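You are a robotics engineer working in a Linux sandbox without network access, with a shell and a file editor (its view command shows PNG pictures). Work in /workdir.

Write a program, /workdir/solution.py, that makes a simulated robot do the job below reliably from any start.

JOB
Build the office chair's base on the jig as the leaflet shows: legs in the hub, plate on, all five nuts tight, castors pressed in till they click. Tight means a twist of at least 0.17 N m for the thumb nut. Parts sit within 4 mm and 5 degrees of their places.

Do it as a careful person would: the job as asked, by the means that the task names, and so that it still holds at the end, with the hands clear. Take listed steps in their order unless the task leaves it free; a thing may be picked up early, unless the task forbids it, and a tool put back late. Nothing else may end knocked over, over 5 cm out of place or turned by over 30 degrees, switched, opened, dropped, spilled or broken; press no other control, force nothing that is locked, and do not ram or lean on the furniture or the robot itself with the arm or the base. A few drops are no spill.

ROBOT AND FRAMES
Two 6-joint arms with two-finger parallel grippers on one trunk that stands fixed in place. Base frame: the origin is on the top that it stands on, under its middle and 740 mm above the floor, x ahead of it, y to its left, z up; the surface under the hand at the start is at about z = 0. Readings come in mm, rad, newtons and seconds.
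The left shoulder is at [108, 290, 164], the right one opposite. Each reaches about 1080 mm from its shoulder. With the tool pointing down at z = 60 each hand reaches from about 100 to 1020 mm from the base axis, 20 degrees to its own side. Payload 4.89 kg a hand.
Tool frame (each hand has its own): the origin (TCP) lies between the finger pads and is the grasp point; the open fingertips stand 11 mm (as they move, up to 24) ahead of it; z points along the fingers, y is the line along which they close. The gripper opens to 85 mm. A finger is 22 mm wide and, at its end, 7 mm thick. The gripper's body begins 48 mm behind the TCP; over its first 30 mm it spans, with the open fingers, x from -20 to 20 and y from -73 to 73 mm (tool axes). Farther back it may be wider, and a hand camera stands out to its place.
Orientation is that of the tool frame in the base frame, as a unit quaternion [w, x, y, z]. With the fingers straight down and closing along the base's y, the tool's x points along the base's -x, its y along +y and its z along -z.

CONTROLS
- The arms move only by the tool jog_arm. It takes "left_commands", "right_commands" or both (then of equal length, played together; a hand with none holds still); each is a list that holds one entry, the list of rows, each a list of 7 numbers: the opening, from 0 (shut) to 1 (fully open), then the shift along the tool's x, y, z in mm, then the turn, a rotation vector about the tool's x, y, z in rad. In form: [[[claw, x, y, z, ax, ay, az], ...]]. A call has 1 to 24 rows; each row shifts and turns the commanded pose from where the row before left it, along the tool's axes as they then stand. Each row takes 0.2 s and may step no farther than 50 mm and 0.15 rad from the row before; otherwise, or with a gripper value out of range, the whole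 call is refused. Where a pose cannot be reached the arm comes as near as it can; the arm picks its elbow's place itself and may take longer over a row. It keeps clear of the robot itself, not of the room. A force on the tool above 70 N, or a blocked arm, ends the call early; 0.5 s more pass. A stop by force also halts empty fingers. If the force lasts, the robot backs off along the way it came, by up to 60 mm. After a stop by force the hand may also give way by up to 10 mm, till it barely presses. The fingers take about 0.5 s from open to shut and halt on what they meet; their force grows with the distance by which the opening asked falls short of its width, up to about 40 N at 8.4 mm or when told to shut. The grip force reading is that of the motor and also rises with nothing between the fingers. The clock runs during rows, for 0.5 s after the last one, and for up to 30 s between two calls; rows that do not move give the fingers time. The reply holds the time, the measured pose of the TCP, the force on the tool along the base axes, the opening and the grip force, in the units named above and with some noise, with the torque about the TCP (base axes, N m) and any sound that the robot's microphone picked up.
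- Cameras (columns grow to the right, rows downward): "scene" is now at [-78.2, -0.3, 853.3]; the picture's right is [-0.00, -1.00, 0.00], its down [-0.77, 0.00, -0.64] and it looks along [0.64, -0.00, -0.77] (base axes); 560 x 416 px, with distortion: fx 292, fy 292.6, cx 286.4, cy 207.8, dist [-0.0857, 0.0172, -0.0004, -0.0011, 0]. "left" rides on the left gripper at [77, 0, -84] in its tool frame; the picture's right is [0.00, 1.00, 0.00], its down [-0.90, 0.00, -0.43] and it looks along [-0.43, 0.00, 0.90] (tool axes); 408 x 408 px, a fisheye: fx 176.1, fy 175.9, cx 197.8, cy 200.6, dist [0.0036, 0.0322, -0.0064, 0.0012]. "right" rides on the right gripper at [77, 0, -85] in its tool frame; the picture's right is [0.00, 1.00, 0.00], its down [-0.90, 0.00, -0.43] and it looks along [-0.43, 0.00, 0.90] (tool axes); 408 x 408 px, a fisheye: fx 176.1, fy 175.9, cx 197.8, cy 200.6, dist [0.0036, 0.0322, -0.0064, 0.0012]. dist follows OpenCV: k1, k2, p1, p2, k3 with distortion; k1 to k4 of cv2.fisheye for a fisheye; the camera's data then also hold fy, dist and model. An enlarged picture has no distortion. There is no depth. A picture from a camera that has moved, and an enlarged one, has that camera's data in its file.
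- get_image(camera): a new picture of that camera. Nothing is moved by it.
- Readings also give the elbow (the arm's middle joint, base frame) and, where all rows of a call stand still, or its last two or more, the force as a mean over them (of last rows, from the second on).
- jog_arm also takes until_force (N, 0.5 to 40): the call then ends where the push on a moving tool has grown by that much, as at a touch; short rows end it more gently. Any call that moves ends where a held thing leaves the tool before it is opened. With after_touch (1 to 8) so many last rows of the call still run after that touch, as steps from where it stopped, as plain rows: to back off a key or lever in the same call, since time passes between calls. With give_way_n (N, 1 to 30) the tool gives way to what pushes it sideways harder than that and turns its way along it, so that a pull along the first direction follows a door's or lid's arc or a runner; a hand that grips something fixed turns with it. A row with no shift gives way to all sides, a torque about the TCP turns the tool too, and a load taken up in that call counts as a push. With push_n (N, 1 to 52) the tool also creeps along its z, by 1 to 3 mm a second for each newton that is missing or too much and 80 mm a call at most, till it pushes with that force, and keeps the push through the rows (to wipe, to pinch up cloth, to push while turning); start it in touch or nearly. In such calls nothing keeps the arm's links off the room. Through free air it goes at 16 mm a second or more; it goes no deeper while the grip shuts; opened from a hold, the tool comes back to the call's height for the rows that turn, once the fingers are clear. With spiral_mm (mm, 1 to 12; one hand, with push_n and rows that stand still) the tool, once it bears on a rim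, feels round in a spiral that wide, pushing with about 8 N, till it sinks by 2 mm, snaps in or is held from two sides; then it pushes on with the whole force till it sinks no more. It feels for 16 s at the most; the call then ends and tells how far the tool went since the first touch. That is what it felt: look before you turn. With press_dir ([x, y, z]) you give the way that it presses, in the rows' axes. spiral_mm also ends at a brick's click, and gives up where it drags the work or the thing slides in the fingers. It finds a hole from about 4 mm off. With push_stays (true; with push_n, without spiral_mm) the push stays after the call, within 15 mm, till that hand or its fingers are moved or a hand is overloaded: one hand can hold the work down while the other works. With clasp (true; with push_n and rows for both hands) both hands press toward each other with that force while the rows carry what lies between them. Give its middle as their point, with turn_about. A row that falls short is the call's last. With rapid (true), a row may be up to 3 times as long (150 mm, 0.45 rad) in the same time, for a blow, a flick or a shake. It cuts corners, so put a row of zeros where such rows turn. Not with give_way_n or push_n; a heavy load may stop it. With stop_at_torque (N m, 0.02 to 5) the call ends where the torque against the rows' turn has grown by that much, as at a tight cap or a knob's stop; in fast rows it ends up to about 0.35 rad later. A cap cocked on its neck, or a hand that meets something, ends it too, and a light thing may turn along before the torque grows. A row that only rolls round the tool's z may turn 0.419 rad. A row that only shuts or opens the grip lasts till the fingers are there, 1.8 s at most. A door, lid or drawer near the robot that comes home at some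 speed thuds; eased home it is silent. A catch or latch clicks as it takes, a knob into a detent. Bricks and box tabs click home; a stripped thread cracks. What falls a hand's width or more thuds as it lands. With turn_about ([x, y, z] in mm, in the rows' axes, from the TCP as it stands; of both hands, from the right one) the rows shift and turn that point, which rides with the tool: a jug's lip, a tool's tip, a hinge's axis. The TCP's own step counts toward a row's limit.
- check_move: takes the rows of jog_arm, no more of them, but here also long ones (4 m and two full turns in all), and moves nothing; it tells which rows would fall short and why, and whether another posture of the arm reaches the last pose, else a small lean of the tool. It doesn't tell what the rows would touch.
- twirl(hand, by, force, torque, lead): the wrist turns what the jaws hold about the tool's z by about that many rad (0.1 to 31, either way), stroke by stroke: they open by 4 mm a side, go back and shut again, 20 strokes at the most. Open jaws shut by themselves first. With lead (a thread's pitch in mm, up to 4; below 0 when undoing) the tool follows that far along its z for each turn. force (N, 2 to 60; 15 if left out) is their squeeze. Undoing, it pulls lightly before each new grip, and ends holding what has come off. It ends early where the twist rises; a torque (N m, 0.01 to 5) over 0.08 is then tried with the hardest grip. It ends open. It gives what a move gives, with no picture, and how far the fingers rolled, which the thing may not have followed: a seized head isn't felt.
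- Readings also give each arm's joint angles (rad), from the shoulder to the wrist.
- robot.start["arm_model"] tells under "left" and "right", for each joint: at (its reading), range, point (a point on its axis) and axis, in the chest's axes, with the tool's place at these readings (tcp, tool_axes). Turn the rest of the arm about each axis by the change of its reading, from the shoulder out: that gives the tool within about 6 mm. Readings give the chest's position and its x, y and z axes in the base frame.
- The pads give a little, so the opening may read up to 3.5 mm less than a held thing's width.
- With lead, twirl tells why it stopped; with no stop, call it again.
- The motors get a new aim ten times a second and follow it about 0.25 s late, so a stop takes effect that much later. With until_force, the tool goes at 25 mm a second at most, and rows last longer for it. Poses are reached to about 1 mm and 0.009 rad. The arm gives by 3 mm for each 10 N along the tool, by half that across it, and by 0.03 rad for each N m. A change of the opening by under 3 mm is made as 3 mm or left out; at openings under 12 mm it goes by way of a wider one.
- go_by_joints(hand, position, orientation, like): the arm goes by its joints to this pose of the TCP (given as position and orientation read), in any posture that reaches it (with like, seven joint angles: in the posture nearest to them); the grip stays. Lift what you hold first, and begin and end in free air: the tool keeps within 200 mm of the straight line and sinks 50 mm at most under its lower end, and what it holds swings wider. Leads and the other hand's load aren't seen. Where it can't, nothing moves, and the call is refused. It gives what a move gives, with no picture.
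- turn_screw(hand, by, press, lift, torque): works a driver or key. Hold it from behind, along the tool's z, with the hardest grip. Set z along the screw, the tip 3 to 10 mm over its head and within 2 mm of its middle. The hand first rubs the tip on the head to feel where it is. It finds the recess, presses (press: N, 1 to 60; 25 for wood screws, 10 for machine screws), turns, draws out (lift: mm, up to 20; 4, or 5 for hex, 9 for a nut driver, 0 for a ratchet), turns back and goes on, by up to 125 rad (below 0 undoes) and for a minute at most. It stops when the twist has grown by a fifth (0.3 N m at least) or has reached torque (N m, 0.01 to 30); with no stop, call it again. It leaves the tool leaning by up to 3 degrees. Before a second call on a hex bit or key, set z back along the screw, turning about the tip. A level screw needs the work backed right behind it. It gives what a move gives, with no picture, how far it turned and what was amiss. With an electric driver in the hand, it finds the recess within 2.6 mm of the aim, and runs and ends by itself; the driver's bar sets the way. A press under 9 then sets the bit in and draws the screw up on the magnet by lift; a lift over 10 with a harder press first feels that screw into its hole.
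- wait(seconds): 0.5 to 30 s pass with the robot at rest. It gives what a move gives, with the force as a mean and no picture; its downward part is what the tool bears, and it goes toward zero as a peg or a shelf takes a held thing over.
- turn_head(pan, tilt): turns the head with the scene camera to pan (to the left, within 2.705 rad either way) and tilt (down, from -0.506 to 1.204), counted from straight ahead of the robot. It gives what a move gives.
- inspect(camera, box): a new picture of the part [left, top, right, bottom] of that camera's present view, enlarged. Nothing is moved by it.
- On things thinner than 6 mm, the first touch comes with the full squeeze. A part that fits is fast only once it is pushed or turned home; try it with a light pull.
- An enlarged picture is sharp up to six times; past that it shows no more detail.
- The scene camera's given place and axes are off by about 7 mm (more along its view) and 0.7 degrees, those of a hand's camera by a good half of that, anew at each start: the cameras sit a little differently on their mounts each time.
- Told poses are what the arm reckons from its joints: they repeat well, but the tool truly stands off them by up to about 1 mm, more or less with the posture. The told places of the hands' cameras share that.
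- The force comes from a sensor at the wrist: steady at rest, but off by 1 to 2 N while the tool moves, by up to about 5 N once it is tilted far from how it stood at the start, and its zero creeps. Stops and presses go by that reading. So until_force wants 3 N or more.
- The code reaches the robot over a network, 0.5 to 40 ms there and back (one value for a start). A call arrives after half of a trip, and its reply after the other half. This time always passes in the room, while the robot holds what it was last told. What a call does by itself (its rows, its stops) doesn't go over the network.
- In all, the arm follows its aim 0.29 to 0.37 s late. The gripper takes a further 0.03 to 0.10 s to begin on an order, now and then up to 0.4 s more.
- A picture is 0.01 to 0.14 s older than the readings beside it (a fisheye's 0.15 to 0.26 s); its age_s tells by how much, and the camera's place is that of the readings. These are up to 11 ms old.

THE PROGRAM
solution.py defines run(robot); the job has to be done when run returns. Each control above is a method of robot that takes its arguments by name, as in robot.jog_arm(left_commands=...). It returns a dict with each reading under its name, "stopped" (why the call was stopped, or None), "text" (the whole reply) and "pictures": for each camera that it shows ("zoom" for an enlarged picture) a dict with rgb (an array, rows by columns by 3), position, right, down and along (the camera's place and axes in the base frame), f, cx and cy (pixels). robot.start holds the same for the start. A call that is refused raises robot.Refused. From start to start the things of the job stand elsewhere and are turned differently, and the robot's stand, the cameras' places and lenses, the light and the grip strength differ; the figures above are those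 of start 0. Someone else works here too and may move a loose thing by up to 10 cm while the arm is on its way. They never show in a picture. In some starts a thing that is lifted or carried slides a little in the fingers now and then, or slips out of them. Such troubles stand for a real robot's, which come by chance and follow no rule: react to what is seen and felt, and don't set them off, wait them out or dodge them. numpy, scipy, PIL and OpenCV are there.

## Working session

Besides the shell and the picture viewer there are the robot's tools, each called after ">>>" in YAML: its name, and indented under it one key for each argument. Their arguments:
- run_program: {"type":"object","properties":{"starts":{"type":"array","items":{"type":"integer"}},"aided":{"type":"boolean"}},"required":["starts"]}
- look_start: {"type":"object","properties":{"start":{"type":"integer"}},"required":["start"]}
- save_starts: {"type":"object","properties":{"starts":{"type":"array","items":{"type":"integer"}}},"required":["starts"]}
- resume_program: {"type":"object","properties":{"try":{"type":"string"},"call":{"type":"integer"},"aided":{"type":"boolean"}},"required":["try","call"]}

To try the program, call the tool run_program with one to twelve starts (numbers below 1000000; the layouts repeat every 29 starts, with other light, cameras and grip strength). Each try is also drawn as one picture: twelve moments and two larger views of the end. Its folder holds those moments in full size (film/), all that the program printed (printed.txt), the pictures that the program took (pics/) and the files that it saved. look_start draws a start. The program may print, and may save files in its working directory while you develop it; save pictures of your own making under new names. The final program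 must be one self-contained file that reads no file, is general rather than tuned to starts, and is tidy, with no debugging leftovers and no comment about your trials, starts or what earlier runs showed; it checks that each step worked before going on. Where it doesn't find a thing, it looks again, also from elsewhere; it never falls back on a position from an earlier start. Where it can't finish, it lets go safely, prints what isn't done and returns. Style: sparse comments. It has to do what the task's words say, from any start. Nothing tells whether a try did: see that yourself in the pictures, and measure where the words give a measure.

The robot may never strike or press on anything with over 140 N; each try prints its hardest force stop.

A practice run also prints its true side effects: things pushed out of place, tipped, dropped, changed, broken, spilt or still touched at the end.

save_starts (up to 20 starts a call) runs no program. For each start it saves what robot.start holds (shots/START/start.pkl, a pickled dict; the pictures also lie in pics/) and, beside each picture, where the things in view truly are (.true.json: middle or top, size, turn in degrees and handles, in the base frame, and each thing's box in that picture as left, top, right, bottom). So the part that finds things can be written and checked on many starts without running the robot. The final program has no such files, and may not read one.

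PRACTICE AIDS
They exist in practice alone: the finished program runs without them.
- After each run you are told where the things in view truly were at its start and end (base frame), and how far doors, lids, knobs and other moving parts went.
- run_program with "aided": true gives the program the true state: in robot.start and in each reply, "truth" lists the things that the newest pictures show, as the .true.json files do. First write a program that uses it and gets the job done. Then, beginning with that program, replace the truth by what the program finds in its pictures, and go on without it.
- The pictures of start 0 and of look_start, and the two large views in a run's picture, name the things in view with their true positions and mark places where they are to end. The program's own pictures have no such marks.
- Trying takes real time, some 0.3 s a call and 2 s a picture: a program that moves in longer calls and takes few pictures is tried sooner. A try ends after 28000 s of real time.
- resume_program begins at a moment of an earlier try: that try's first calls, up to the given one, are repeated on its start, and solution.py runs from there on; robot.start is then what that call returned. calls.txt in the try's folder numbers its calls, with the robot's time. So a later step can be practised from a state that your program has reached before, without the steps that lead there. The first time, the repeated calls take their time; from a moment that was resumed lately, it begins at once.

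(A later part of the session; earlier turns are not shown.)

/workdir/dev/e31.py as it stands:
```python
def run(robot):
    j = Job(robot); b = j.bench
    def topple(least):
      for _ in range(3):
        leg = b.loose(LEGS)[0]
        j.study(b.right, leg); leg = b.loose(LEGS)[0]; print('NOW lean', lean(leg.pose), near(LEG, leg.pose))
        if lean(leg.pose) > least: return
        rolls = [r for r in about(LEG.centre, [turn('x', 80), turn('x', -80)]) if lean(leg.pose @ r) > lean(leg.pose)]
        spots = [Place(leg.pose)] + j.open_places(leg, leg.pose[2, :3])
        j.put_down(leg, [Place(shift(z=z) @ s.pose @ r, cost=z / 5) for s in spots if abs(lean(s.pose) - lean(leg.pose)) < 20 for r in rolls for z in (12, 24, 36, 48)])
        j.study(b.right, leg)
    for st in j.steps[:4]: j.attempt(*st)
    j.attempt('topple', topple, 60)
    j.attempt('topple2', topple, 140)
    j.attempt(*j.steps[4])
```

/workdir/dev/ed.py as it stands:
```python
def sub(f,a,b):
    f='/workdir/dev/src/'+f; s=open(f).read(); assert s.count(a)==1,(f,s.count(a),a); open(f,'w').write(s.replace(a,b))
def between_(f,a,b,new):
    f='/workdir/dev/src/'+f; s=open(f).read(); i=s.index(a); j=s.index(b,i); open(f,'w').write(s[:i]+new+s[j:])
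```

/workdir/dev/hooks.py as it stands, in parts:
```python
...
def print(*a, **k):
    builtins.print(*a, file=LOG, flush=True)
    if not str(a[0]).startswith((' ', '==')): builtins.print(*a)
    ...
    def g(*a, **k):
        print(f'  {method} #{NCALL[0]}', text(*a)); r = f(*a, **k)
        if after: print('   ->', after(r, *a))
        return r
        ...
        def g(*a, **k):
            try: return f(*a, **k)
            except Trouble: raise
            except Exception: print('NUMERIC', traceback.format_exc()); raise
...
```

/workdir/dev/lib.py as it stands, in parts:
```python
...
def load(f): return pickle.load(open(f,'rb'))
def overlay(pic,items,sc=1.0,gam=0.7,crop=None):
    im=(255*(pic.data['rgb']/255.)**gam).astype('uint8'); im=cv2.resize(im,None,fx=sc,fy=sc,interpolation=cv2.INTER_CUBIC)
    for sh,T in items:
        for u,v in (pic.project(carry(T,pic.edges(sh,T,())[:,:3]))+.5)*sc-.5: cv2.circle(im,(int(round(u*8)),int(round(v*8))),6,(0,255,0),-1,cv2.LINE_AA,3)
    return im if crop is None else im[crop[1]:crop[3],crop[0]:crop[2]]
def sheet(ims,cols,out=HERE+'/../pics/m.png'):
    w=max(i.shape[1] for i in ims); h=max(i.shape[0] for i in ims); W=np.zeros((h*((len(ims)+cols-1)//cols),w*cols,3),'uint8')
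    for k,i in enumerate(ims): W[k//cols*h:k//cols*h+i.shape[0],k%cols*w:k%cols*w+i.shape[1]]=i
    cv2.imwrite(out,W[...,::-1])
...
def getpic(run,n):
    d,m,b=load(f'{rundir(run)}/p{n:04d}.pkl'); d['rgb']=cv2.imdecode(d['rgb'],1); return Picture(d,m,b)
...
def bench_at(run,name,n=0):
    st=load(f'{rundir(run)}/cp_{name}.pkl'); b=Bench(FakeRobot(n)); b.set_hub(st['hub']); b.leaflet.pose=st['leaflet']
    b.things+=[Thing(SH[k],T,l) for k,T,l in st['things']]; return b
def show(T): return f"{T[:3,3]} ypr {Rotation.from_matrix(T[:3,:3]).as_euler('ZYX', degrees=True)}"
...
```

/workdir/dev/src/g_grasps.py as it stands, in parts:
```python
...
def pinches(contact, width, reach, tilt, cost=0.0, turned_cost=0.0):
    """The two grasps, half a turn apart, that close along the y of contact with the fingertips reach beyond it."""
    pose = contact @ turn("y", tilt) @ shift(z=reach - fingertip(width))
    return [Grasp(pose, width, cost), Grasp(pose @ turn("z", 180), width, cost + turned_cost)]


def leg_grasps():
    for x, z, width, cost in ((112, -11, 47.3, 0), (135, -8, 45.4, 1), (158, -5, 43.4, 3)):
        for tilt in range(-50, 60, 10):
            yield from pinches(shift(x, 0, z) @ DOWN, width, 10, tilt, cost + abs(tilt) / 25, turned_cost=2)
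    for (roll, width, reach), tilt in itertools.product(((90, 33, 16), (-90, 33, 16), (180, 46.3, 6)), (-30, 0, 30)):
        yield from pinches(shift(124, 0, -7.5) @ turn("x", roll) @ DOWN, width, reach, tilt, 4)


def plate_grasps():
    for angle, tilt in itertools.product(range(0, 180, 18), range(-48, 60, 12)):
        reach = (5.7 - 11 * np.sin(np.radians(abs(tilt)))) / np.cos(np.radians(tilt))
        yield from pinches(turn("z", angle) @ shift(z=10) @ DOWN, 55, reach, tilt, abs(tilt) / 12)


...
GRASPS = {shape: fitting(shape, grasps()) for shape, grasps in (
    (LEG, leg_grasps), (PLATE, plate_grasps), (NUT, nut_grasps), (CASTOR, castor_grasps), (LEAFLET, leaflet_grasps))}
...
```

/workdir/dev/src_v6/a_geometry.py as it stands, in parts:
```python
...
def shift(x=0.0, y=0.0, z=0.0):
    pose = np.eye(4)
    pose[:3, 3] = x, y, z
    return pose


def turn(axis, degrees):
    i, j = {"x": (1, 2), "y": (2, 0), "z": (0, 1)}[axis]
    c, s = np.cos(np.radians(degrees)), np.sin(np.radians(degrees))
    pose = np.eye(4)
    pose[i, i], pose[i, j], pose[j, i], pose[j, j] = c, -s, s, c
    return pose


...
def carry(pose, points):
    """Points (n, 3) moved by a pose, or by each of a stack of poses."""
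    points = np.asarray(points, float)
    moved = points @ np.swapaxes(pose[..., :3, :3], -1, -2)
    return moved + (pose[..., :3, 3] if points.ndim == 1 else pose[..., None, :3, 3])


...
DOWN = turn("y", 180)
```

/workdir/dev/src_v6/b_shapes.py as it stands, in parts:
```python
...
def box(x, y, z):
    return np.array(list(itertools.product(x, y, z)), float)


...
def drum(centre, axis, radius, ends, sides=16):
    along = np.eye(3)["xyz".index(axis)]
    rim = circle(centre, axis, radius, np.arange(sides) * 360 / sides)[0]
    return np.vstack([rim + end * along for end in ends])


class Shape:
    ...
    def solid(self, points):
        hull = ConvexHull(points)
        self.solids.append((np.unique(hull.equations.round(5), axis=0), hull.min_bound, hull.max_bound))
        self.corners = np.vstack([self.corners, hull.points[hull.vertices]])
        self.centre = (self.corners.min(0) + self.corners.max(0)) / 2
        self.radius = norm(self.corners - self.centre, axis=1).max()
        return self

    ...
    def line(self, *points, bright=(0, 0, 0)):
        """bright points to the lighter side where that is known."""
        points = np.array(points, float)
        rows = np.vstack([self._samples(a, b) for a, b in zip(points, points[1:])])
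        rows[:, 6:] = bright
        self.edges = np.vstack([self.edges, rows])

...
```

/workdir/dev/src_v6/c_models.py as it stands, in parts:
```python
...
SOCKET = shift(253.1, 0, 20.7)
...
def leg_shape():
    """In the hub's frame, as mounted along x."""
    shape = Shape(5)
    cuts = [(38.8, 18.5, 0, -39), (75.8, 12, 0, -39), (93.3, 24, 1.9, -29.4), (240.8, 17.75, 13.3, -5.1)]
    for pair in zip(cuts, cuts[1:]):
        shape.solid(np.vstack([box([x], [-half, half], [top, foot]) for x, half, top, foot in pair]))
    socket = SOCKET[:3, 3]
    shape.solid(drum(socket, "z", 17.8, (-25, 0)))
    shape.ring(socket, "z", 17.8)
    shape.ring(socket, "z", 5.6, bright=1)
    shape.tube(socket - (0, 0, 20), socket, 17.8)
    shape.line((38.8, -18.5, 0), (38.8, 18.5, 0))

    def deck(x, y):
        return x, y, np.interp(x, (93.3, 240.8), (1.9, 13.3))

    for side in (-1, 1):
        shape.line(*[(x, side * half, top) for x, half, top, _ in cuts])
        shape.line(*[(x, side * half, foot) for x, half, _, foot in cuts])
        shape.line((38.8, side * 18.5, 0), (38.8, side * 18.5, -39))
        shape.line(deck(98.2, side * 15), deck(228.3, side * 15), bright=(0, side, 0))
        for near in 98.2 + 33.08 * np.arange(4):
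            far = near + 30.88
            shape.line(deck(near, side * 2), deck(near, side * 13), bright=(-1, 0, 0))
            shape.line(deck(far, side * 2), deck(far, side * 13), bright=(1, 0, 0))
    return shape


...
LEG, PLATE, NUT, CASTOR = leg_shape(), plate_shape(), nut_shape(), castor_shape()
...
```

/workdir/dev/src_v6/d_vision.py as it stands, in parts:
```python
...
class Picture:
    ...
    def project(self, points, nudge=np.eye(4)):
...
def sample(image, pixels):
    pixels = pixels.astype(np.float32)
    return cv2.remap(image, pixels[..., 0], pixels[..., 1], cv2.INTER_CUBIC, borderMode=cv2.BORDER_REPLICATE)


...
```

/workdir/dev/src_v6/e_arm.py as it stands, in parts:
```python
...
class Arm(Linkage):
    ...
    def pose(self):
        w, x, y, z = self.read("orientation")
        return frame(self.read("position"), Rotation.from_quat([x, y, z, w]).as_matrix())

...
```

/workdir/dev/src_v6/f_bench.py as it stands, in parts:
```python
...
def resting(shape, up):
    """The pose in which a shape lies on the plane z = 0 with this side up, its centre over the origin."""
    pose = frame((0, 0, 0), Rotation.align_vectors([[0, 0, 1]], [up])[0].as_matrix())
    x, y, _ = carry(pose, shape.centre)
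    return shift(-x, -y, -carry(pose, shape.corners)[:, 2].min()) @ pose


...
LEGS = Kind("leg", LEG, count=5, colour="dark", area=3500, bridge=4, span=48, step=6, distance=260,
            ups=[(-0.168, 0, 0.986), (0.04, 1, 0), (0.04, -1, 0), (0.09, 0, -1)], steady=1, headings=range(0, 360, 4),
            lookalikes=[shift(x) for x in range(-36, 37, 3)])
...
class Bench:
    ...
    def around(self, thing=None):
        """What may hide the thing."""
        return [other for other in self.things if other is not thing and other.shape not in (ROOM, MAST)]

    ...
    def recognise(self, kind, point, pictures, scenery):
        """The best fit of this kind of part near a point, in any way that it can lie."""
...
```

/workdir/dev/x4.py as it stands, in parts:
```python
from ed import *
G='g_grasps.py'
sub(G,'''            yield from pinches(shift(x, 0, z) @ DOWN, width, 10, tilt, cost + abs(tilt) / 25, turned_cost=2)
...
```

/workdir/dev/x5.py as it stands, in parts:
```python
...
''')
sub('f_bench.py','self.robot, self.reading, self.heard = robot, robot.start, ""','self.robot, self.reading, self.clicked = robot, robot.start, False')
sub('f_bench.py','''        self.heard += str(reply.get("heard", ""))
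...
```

View /workdir/pics/m.png

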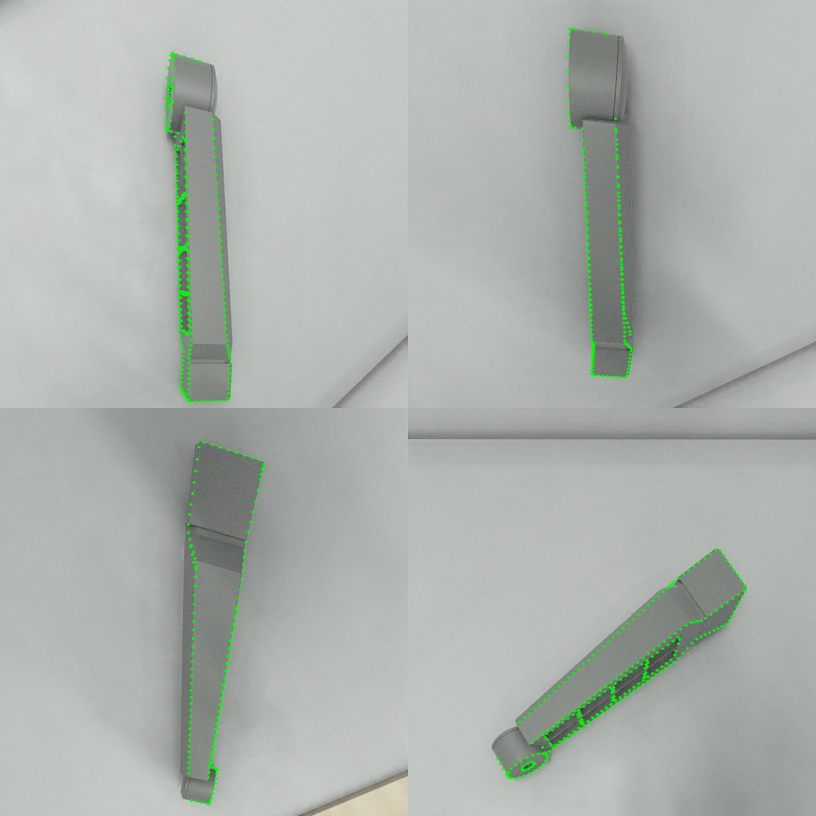

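```bash
cd /workdir/dev && cat > t31.py <<'E'
from lib import *
b=bench_at((36,14),'leg5',14)
sets=[((293,295),(596,-345,20)),((330,332),(591,-341,20)),((317,319),(592,-342,20)),((370,372),(584,-335,20)),((401,403),(600,-333,20))]
ims=[];poses={}
for ns,pt in sets:
    pair=[getpic((36,14),n) for n in ns]
    f=b.recognise(LEGS,np.array(pt,float),pair,[t for t in b.around() if not t.loose]); print(show(f.pose),f.share)
    poses[ns]=f.pose
    for p in pair:
        side=1 if f.pose[2,1]>0 else -1
        xs=np.arange(25,285,0.25); zs=np.arange(30,-55,-0.25)
        X,Z=np.meshgrid(xs,zs); Y=side*np.interp(X,(38.8,75.8,93.3,240.8),(18.5,12,24,17.75))
        im=sample(p.data['rgb'],p.project(carry(f.pose,np.stack([X,Y,Z],-1).reshape(-1,3))).reshape(*X.shape,2)).astype(float)
        im=(255*((im-im.min())/(im.max()-im.min()))**.7).astype('uint8')
        for z in range(-50,30,10): cv2.line(im,(0,int((30-z)*4)),(12,int((30-z)*4)),(255,0,0),1); cv2.putText(im,str(z),(14,int((30-z)*4)+4),0,.35,(255,0,0))
        for x in range(40,280,20): cv2.line(im,(int((x-25)*4),0),(int((x-25)*4),8),(255,0,0),1); cv2.putText(im,str(x),(int((x-25)*4)-8,20),0,.35,(255,0,0))
        ims.append(im)
pickle.dump(poses,open('sideposes.pkl','wb'))
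sheet(ims[:4],1)
E
python3 t31.py
```

```text
[ 472.02 -437.53   27.88] ypr [ 39.94   2.33 -89.95] 0.7961662411689758
[ 455.77 -417.14   26.96] ypr [ 32.59   2.07 -90.  ] 0.8409265875816345
[ 457.95 -419.2    28.38] ypr [ 33.37   2.86 -89.65] 0.7324473857879639
[ 436.73 -383.54   27.06] ypr [ 21.81   2.07 -90.29] 0.8130102753639221
[ 489.71 -441.92   29.09] ypr [ 47.79   2.55 -90.45] 0.7561041116714478
```

View /workdir/pics/m.png

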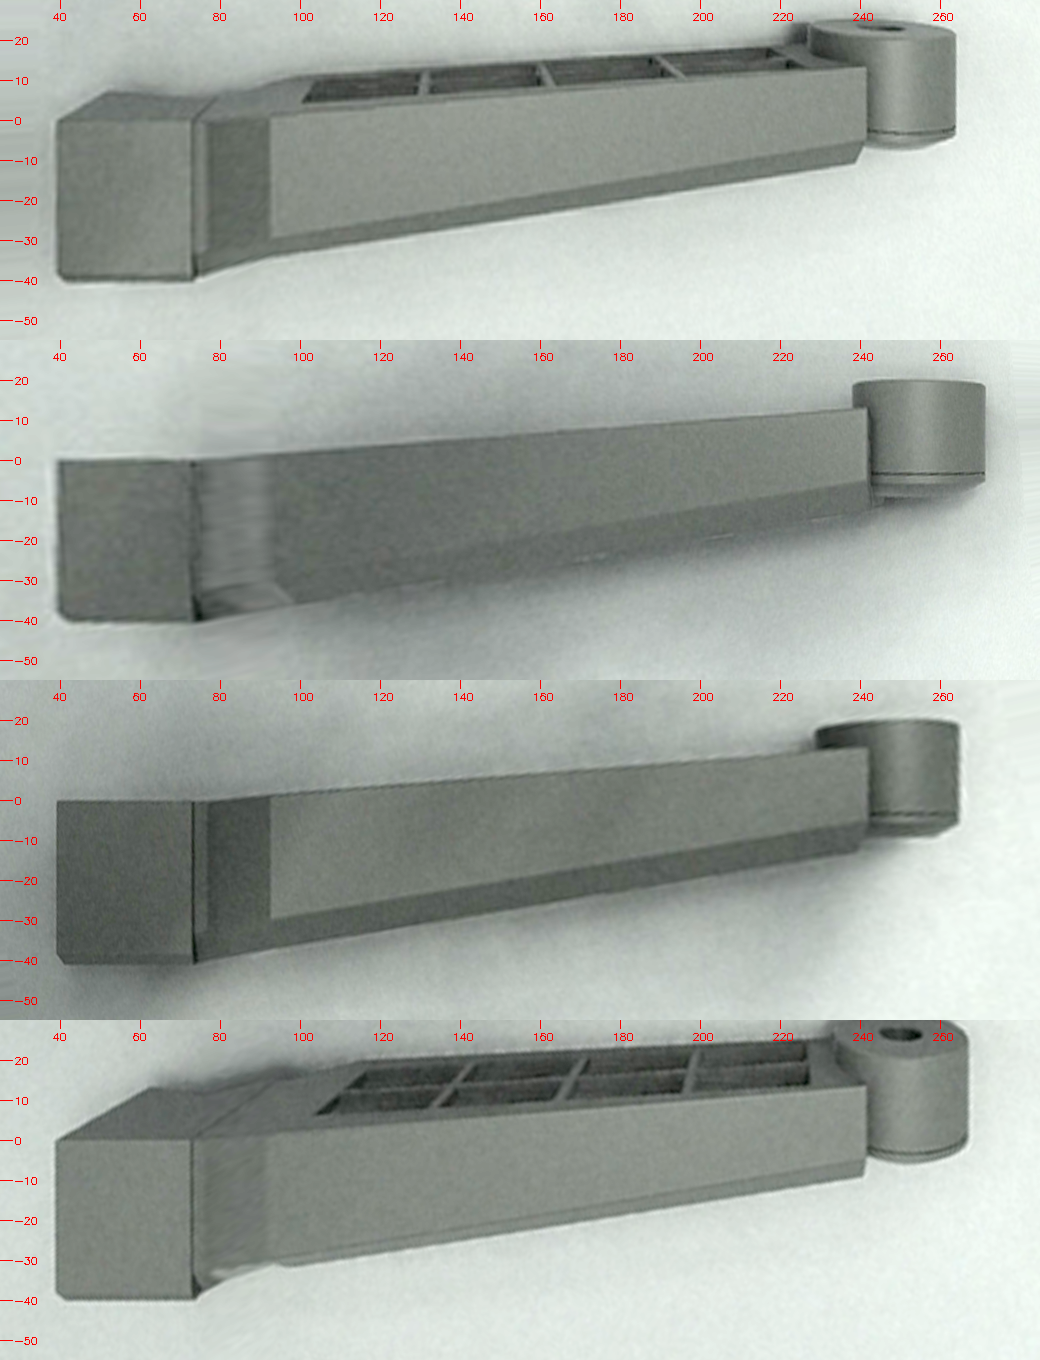

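```bash
cd /workdir/dev && cat > t32.py <<'E'
from lib import *
poses=load('sideposes.pkl')
P=[(getpic((36,14),n),T) for ns,T in poses.items() for n in ns]
res={}
for dy in np.arange(3,12,1.):
  row=[]
  for dz in np.arange(5,10.1,.5):
    s=0
    for p,T in P:
        side=1 if T[2,1]>0 else -1
        xs=np.linspace(105,230,30); half=np.interp(xs,(93.3,240.8),(24,17.75)); foot=np.interp(xs,(93.3,240.8),(-29.4,-5.1))
        f=lambda e: sample(p.tones,p.project(carry(T,np.c_[xs,side*(half-dy),foot-dz+e]))[None])[0].sum(1)
        s+=abs(f(.7)-f(-.7)).mean()
    row.append(s)
  print(dy,np.array(row))
E
python3 t32.py
```

```text
3.0 [1.81 1.89 1.92 2.06 1.78 1.3  0.97 0.64 0.31 0.28 0.3 ]
4.0 [1.17 1.85 2.19 2.35 2.21 1.84 1.11 0.72 0.34 0.28 0.29]
5.0 [0.46 1.06 1.91 2.64 2.78 2.45 1.61 0.75 0.42 0.27 0.3 ]
6.0 [0.25 0.47 0.93 1.98 3.13 3.36 2.41 1.09 0.47 0.3  0.3 ]
7.0 [0.41 0.28 0.46 0.85 2.23 3.82 3.65 1.96 0.59 0.32 0.31]
8.0 [0.35 0.44 0.34 0.45 0.81 2.78 4.3  3.47 1.38 0.37 0.34]
9.0 [0.34 0.31 0.46 0.41 0.4  1.23 3.29 4.26 2.96 1.   0.41]
10.0 [0.43 0.35 0.29 0.48 0.44 0.6  1.83 3.43 3.79 2.44 0.99]
11.0 [0.3  0.41 0.35 0.31 0.48 0.58 1.14 2.21 3.15 3.2  2.26]
```

```bash
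cd /workdir/dev && python3 - <<'E'
from ed import *
between_('c_models.py',"    cuts = [(38.8","    socket = SOCKET",'''    cuts = [(38.8, 18.5, 0, -39), (75.8, 12, 0, -39), (93.3, 24, 1.9, -29.4), (240.8, 17.75, 13.3, -5.1)]
    keel = [(38.8, 18.5, -39), (75.8, 12, -39), (93.3, 15.8, -37.5), (240.8, 9.5, -13.2)]
    sections = [np.vstack([box([x], [-half, half], [top, foot]), box([x], [-narrow, narrow], [low])])
                for (x, half, top, foot), (_, narrow, low) in zip(cuts, keel)]
    for pair in zip(sections, sections[1:]):
        shape.solid(np.vstack(pair))
''')
sub('c_models.py',"drum(socket, \"z\", 17.8, (-25, 0))","drum(socket, \"z\", 17.8, (-27, 0))")
sub('c_models.py',"        shape.line((38.8, side * 18.5, 0), (38.8, side * 18.5, -39))\n","        shape.line(*[(x, side * narrow, low) for x, narrow, low in keel[1:]])\n        shape.line((38.8, side * 18.5, 0), (38.8, side * 18.5, -39))\n")
between_('g_grasps.py',"    for (roll, width, reach), tilt in itertools.product(((90","\n\ndef plate_grasps",'''    for (roll, width, reach), tilt in itertools.product(((90, 37.5, 14), (-90, 37.5, 14), (180, 46.3, 10)), (-30, 0, 30)):
        yield from pinches(shift(124, 0, -14.3) @ turn("y", -6.9) @ turn("x", roll) @ DOWN, width, reach, tilt, 4)
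''')
E
cat > t33.py <<'E'
from lib import *
print(len(GRASPS[LEG]), Counter(g.width for g in GRASPS[LEG]))
for up in LEGS.ups: print(show(resting(LEG,up)))
print(carry(shift(124,0,-14.3)@turn('y',-6.9),[(100,0,0)]))
b=bench_at((36,14),'leg5',14)
sets=[((293,295),(596,-345,20)),((330,332),(591,-341,20)),((317,319),(592,-342,20)),((370,372),(584,-335,20)),((401,403),(600,-333,20)),((101,103),(550,-356,17)),((120,122),(470,-356,17))]
for ns,pt in sets:
    pair=[getpic((36,14),n) for n in ns]
    f=b.recognise(LEGS,np.array(pt,float),pair,[t for t in b.around() if not t.loose]); print(show(f.pose),f.share,f.evidence)
f=b.recognise(LEGS,np.array((540,-290,20.)),[getpic((36,14),112)],[t for t in b.around() if not t.loose]); print(show(f.pose),f.share,f.evidence)
sheet([overlay(getpic((36,14),112),[(LEG,f.pose)],2,.5)],1)
E
python3 t33.py
```

```text
73 Counter({45.4: 19, 47.3: 18, 43.4: 18, 37.5: 12, 46.3: 6})
[-151.11    0.     53.46] ypr [0.   9.67 0.  ]
[-154.97   -2.96   20.25] ypr [-2.29 -2.29 90.  ]
[-154.97    2.96   20.25] ypr [  2.29  -2.29 -90.  ]
[153.41   0.    -0.48] ypr [180.    -5.14 180.  ]
[[223.28   0.    -2.29]]
[ 471.94 -437.46   27.9 ] ypr [ 39.93   2.28 -89.76] 0.7929055690765381 163.50532243974962
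[ 455.75 -417.26   26.63] ypr [ 32.59   1.98 -90.1 ] 0.8521190881729126 189.39789284086547
[ 457.97 -419.13   28.04] ypr [ 33.36   2.61 -89.69] 0.759509265422821 181.03787144935157
[ 436.68 -383.63   26.7 ] ypr [ 21.81   1.96 -90.36] 0.828224778175354 175.11804061777684
[ 489.76 -442.04   28.14] ypr [ 47.82   2.28 -90.36] 0.757612407207489 184.87466716561516
[ 550.3  -507.08   51.74] ypr [90.09  9.43 -0.19] 0.8573735356330872 189.74800422752375
[ 469.99 -507.14   52.57] ypr [90.09  9.58  0.61] 0.8376676440238953 179.1023674901688
[ 539.8  -438.91   35.45] ypr [ 92.62   5.07 -90.01] 0.8620202541351318 76.22472340770513
```

```bash
cd /workdir/dev && python3 - <<'E'
from ed import *
sub('f_bench.py',"(0.04, 1, 0), (0.04, -1, 0), (0.09, 0, -1)","(-0.04, 1, 0), (-0.04, -1, 0), (0.1, 0, -1)")
E
python3 build.py dev e31.py ../runs/029_start14/cp_leg1.pkl
```

```text
1882 lines
```

>>> resume_program:
  try: "029_start14"
  call: 78
  aided: true

```text
start 14: the program ran to its end; ended at 890 s after 350 calls; force stops 0; side effects: none; picture: runs/037_start14/film.png
truly, at the start (base frame, mm): base leg middle [790.0, -356.0, 17.0], turned 90.0 degrees; base leg middle [710.0, -356.0, 17.0], turned 90.0 degrees; base leg middle [630.0, -356.0, 17.0], turned 90.0 degrees; base leg middle [550.0, -356.0, 17.0], turned 90.0 degrees; base leg middle [470.0, -356.0, 17.0], turned 90.0 degrees; clamp plate middle [786.0, 571.0, 9.0], turned -134.0 degrees; twin-wheel castor middle [595.0, 479.0, 24.0], turned 46.0 degrees; thumb nut middle [646.0, 311.0, 11.0], turned -66.0 degrees; twin-wheel castor middle [792.0, 439.0, 24.0], turned 47.0 degrees; thumb nut middle [738.0, 323.0, 11.0], turned 158.0 degrees; twin-wheel castor middle [516.0, 287.0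, 24.0], turned -60.0 degrees; thumb nut middle [492.0, 516.0, 11.0], turned 84.0 degrees; twin-wheel castor middle [608.0, 590.0, 24.0], turned 10.0 degrees; thumb nut middle [395.0, 515.0, 11.0], turned 91.0 degrees; twin-wheel castor middle [337.0, 387.0, 24.0], turned 142.0 degrees; thumb nut middle [436.0, 435.0, 11.0], turned 24.0 degrees
truly, at the end (base frame, mm): base leg middle [540.0, -46.0, 51.0], turned -144.0 degrees; base leg middle [712.0, 192.0, 51.0], turned 72.0 degrees; base leg middle [713.0, -103.0, 51.0], turned -72.0 degrees; base leg middle [540.0, 136.0, 51.0], turned 144.0 degrees; base leg middle [819.0, 44.0, 51.0], turned 0.0 degrees; clamp plate middle [786.0, 571.0, 9.0], turned -134.0 degrees; twin-wheel castor middle [595.0, 479.0, 24.0], turned 46.0 degrees; thumb nut middle [646.0, 311.0, 11.0], turned -66.0 degrees; twin-wheel castor middle [792.0, 439.0, 24.0], turned 47.0 degrees; thumb nut middle [738.0, 323.0, 11.0], turned 158.0 degrees; twin-wheel castor middle [516.0, 287.0, 24.0], turned -60.0 degrees; thumb nut middle [492.0, 516.0, 11.0], turned 84.0 degrees; twin-wheel castor middle [608.0, 590.0, 24.0], turned 10.0 degrees; thumb nut middle [395.0, 515.0, 11.0], turned 91.0 degrees; twin-wheel castor middle [337.0, 387.0, 24.0], turned 142.0 degrees; thumb nut middle [436.0, 435.0, 11.0], turned 24.0 degrees
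d but cannot be taken
NOW lean 9.459124098850385 | est-true [-0.5  0.2  0.4] yaw 90.0 tilt 10
topple: a leg has to be moved but cannot be taken
NOW lean 9.500808926559273 | est-true [-0.3  0.3  0.4] yaw 90.0 tilt 10
topple: a leg has to be moved but cannot be taken
NOW lean 9.462004453050119 | est-true [-0.3  0.4  0.7] yaw 90.0 tilt 10
topple: a leg has to be moved but cannot be taken
NOW lean 9.516356828756917 | est-true [-0.4  0.3  0.5] yaw 90.0 tilt 10
topple: a leg has to be moved but cannot be taken
NOW lean 9.462673092519088 | est-true [-0.4  0.4  0.3] yaw 90.0 tilt 10
topple: the right arm was stopped: stopped in row 9 (right hand): the held thing left the tool; the commanded pose is now the measured one
NOW lean 5.057568741855263 | est-true [-0.9 -0.1  0.3] yaw 79.0 tilt 5
NOW lean 9.922349486365851 | est-true [0.  0.5 1.5] yaw -56.0 tilt 10
topple2: the leg has slid too far in the fingers
NOW lean 9.71326761116271 | est-true [-0.2  0.4  0.7] yaw 0.0 tilt 10
topple2: the right arm was stopped: stopped in row 19 (right hand): the held thing left the tool; the commanded pose is now the measured one
NOW lean 90.04139600125254 | est-true [-1.5 -0.2 -0.3] yaw -84.0 tilt 90
topple2: a leg has to be moved but cannot be taken
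NOW lean 90.08009082960434 | est-true [-1.4 -0.2 -0.2] yaw -84.0 tilt 90
topple2: a leg has to be moved but cannot be taken
NOW lean 90.06236296528358 | est-true [-1.5  0.  -0.3] yaw -84.0 tilt 90
topple2: a leg has to be moved but cannot be taken
NOW lean 90.20928047906261 | est-true [-1.5 -0.1 -0.2] yaw -84.0 tilt 90
topple2: a leg has to be moved but cannot be taken
NOW lean 90.13305332553837 | est-true [-1.4 -0.2 -0.3] yaw -84.0 tilt 90
topple2: a leg has to be moved but cannot be taken
NOW lean 90.36018952983449 | est-true [-1.5 -0.3  0. ] yaw -84.0 tilt 90
topple2: a leg has to be moved but cannot be taken
NOW lean 90.19219799207208 | est-true [-1.2 -0.1 -0.2] yaw -84.0 tilt 90
topple2: a leg has to be moved but cannot be taken
NOW lean 89.96052499051929 | est-true [-1.5 -0.1 -0.2] yaw -84.0 tilt 90
topple2: a leg has to be moved but cannot be taken
NOW lean 89.92105562540564 | est-true [-1.4 -0.2 -0.2] yaw -84.0 tilt 90
topple2: a leg has to be moved but cannot be taken
NOW lean 90.0519508646979 | est-true [-1.5 -0.4 -0.2] yaw -84.0 tilt 90
topple2: a leg has to be moved but cannot be taken
leg 5: the right arm was stopped: stopped in row 15 (right hand): the held thing left the tool; the commanded pose is now the measured one
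```

```bash
cd /workdir/dev && awk '/== leg 5/{f=1} f' ../runs/037_start14/log.txt | grep -v "look_at" | cut -c1-230 | head -60; echo; grep -n "left the tool" -B8 ../runs/037_start14/log.txt | grep -v "study\|recognise" | cut -c1-200 | head -50
```

```text
== leg 5 call 335 t=694.5 real 525 missing [0, 0, 0, 0]
  roll_over #335 
    study leg [338, 340] [ 0.2  0.3 -0.2 -0.2  0.   0.2] 0.73 96 | est-true [-1.3 -0.2 -0.4] yaw -84.0 tilt 90
    recognise leg [338, 340] -> [ 479.8 -185.3   26.7] ypr [-83.8   1.9  89.8] 0.73 95 | est-true [-1.3 -0.2 -0.3] yaw -84.0 tilt 90 4.2s
  take #340 right leg at [ 505.7 -338.2   21.6] cost 10.5 w 37.5 g [124.    9.4 -14.3] ypr [-180.     6.9  -90. ] to table [ 483.4 -185.1   57.9] ypr [-83.8   1.9  37.8]
    glance leg [342] [ 0.5 -0.2  0.1 -0.   0.   0.1] 0.81 52 | est-true [-0.8 -0.3 -0.2] yaw -84.0 tilt 90
    grip #344 w=37.5 F=[0.3, -0.7, 0.6] T=[0.09, 0.02, -0.01]
   -> width 37.5
  set_down #345 
    fitted leg [347] [ 0.   0.3 -0.3 -0.4 -0.5 -0.3] 0.83 34 | est-true [-0.7  0.4  0.4] yaw -84.0 tilt 38
    study leg [353, 355] [-0.2  0.3 -0.4  0.9  0.2  0.3] 0.11 -183 | est-true [20.5  3.5 16. ] yaw -79.0 tilt 90
    recognise leg [353, 355] -> [ 446.  -191.    28.2] ypr [-79.3   2.3  89.5] 0.78 126 | est-true [-1.3 -0.4 -0.2] yaw -79.0 tilt 90 4.2s
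  roll_over #355 
    study leg [358, 360] [-0.2  0.4  0.2  0.5  0.1  0.3] 0.73 93 | est-true [-1.6  0.1  0. ] yaw -79.0 tilt 90
    recognise leg [358, 360] -> [ 447.1 -190.2   26.5] ypr [-79.4   1.7  93.6] 0.66 80 | est-true [-0.4  0.3  0.5] yaw -79.0 tilt 90 4.1s
  take #360 right leg at [ 483.4 -340.9   22. ] cost 10.5 w 37.5 g [124.    9.4 -14.3] ypr [-180.     6.9  -90. ] to table [ 449.1 -190.2   58.6] ypr [-79.3   2.   38.1]
    glance leg [362] [ 0.8 -0.2  0.2 -0.1  0.   0.1] 0.78 48 | est-true [-0.7 -0.1  0.2] yaw -79.0 tilt 90
    grip #364 w=37.5 F=[-0.8, -0.2, 3.4] T=[0.17, 0.14, 0.02]
   -> width 37.5
  set_down #365 
    fitted leg [367] [-0.1 -0.2 -0.5 -0.4 -0.5  0. ] 0.81 33 | est-true [-0.1 -0.   0.7] yaw -80.0 tilt 38
    study leg [373, 376] [-0.8 -0.3 -1.5 -1.   0.1 -0.6] 0.12 -179 | est-true [20.7  5.4 14.5] yaw -74.0 tilt 90
    recognise leg [373, 376] -> [ 409.6 -200.1   28.6] ypr [-74.2   2.3  89.8] 0.75 115 | est-true [-1.6 -0.6  0.5] yaw -74.0 tilt 90 4.2s
  roll_over #376 
    study leg [379, 382] [-0.   0.4 -0.1  0.9 -0.1  0.3] 0.75 110 | est-true [-1.7 -0.1  0.3] yaw -74.0 tilt 90
    recognise leg [379, 382] -> [ 409.7 -199.6   27.3] ypr [-74.3   1.9  90.6] 0.77 116 | est-true [-1.7 -0.1  0.3] yaw -74.0 tilt 90 4.2s
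  take #382 right leg at [ 460.3 -346.1   22.3] cost 10.5 w 37.5 g [124.    9.4 -14.3] ypr [-180.     6.9  -90. ] to table [ 413.1 -198.9   58.6] ypr [-74.3   1.9  38.6]
    glance leg [384] [ 0.5 -0.4  0.3 -0.2  0.1 -0. ] 0.77 46 | est-true [-1.2 -0.6  0.6] yaw -74.0 tilt 90
    grip #386 w=37.5 F=[0.2, -0.2, 0.7] T=[-0.02, 0.07, -0.03]
   -> width 37.5
  set_down #387 
    fitted leg [389] [-0.5  0.  -1.3 -0.4  0.1 -0.3] 0.79 30 | est-true [-0.8  0.1  0.4] yaw -75.0 tilt 38
    study leg [395, 397] [-1.3 -0.3 -1.5  0.3 -1.6  0.7] 0.13 -175 | est-true [17.1  4.8 15.1] yaw -71.0 tilt 90
    recognise leg [395, 397] -> [ 379.9 -207.8   27.9] ypr [-70.9   2.   86.6] 0.71 93 | est-true [-2.8 -0.1 -0.2] yaw -71.0 tilt 90 4.1s
  roll_over #397 
    study leg [400, 402] [ 0.8  0.3  0.4  2.7 -0.   0.1] 0.74 110 | est-true [-2.1  0.2  0.2] yaw -71.0 tilt 90
    recognise leg [400, 402] -> [ 380.7 -207.5   27.6] ypr [-70.9   1.9  89.3] 0.74 111 | est-true [-2.1  0.2  0.2] yaw -71.0 tilt 90 3.8s
  take #402 right leg at [ 439.9 -350.8   22.2] cost 10.5 w 37.5 g [124.    9.4 -14.3] ypr [-180.     6.9  -90. ] to table [ 437.4 -380.    58.7] ypr [ 1.9  1.9 37.3]
    glance leg [404] [ 0.7  0.1  0.  -0.   0.1 -0. ] 0.75 43 | est-true [-1.3  0.3  0.2] yaw -71.0 tilt 90
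    grip #406 w=37.5 F=[0.5, -0.7, 0.5] T=[0.14, 0.09, 0.01]
   -> width 37.5
  set_down #407 
    #408 t=848.8 jog_arm {} p=[554.4, -361.8, 78.0] F=[2.1, 1.0, -2.0] w=0.0 g=29.1 ['stopped in row 15 (right hand): the held thing left the tool']
leg 5: the right arm was stopped: stopped in row 15 (right hand): the held thing left the tool; the commanded pose is now the measured one
    recognise leg [411] -> [ 402.7 -342.8   53.2] ypr [-26.5   9.8  -1.1] 0.81 96 | est-true [-0.2 -0.4  0.8] yaw -26.0 tilt 10 2.0s
    study leg [414, 416] [0.3 0.9 0.3 2.1 0.1 0.2] 0.89 222 | est-true [0.1 0.5 1.2] yaw -26.0 tilt 10
    recognise leg [414, 416] -> [ 402.7 -342.8   53.9] ypr [-26.3   9.9   1.1] 0.89 220 | est-true [0.2 0.5 1.2] yaw -26.0 tilt 10 3.9s
  take #416 right leg at [ 538.1 -409.5   18.2] cost 0.5 w 47.3 g [109.9   0.    0.8] ypr [180.  10. 180.] to seat [664.6  44.6  62. ] ypr [-71.9   0.    0. ]
    glance leg [418] [ 0.5 -0.1  0.3 -0.3 -0.2  0.1] 0.93 113 | est-true [0.6 0.4 1.5] yaw -26.0 tilt 10
    grip #420 w=47.1 F=[-0.3, -0.1, -0.4] T=[-0.11, -0.22, -0.03]
   -> width 47.1
  insert #421 
    fitted leg [423] [ 0.5 -0.3  0.3 -0.6 -0.4  0.1] 0.90 69 | est-true [0.3 0.4 1.7] yaw -72.0 tilt 1
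    hover hub [423] [ 0.1  0.5 -0.1 -0.  -0.  -0.1] 0.86 56 
    #425 t=886.6 jog_arm {'until_force': 5} p=[698.6, -59.8, 62.5] F=[0.7, 0.8, -2.2] w=47.1 g=36.6 ['stopped in row 19 (right hand): TOUCH']
   -> depth [ 0.2  0.8 -0.8 -0.2 -0.2 -0.3]
    glance leg [428] [-0.3 -0.2 -0.3 -0.1 -0.1  0. ] 0.97 116 | est-true [-0.4 -0.   1.3] yaw -72.0 tilt 0

100-NOW lean 9.462673092519088 | est-true [-0.4  0.4  0.3] yaw 90.0 tilt 10
101-  take #217 right leg at [ 629.6 -355.6   17.3] cost 15.6 w 45.4 g [132.9   0.    4.1] ypr [180.  10. 180.] to table [ 548.  -232.7   93.3] ypr [-59.9   9.4 -79.3]
102-    glance leg [219] [-0.2  0.2  0.2 -0.1 -0.2  0.1] 0.90 106 | est-true [-0.7  0.6  0.4] yaw 90.0 tilt 10
103-    grip #221 w=45.6 F=[0.0, -1.1, 0.8] T=[0.12, 0.01, 0.03]
104-   -> width 45.6
105-  set_down #222 
106:    #223 t=447.8 jog_arm {} p=[652.1, -249.3, 250.2] F=[0.4, -0.3, -0.2] w=0.0 g=30.1 ['heard: thud', 'stopped in row 9 (right hand): the held thing left the tool']
107:topple: the right arm was stopped: stopped in row 9 (right hand): the held thing left the tool; the commanded pose is now the measured one
--
140-NOW lean 9.71326761116271 | est-true [-0.2  0.4  0.7] yaw 0.0 tilt 10
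141-  take #273 right leg at [ 591.8 -370.6   17.7] cost 13.6 w 45.4 g [128.8   0.    2.7] ypr [180.  30. 180.] to table [ 675.6 -241.8   82. ] ypr [-120.     9.7  -80. ]
142-    glance leg [275] [ 0.2  0.1  0.3  0.1 -0.2 -0.1] 0.92 109 | est-true [0.  0.5 1. ] yaw 0.0 tilt 10
143-    grip #277 w=45.6 F=[0.5, -0.6, 1.8] T=[0.08, 0.02, 0.09]
144-   -> width 45.6
145-  set_down #278 
146:    #281 t=595.2 jog_arm {} p=[619.0, -348.8, 94.3] F=[-1.3, -0.7, -1.6] w=0.0 g=30.2 ['stopped in row 19 (right hand): the held thing left the tool']
147:topple2: the right arm was stopped: stopped in row 19 (right hand): the held thing left the tool; the commanded pose is now the measured one
--
224-  roll_over #397 
227-  take #402 right leg at [ 439.9 -350.8   22.2] cost 10.5 w 37.5 g [124.    9.4 -14.3] ypr [-180.     6.9  -90. ] to table [ 437.4 -380.    58.7] ypr [ 1.9  1.9 37.3]
228-    glance leg [404] [ 0.7  0.1  0.  -0.   0.1 -0. ] 0.75 43 | est-true [-1.3  0.3  0.2] yaw -71.0 tilt 90
229-    grip #406 w=37.5 F=[0.5, -0.7, 0.5] T=[0.14, 0.09, 0.01]
230-   -> width 37.5
231-  set_down #407 
232:    #408 t=848.8 jog_arm {} p=[554.4, -361.8, 78.0] F=[2.1, 1.0, -2.0] w=0.0 g=29.1 ['stopped in row 15 (right hand): the held thing left the tool']
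233:leg 5: the right arm was stopped: stopped in row 15 (right hand): the held thing left the tool; the commanded pose is now the measured one
```

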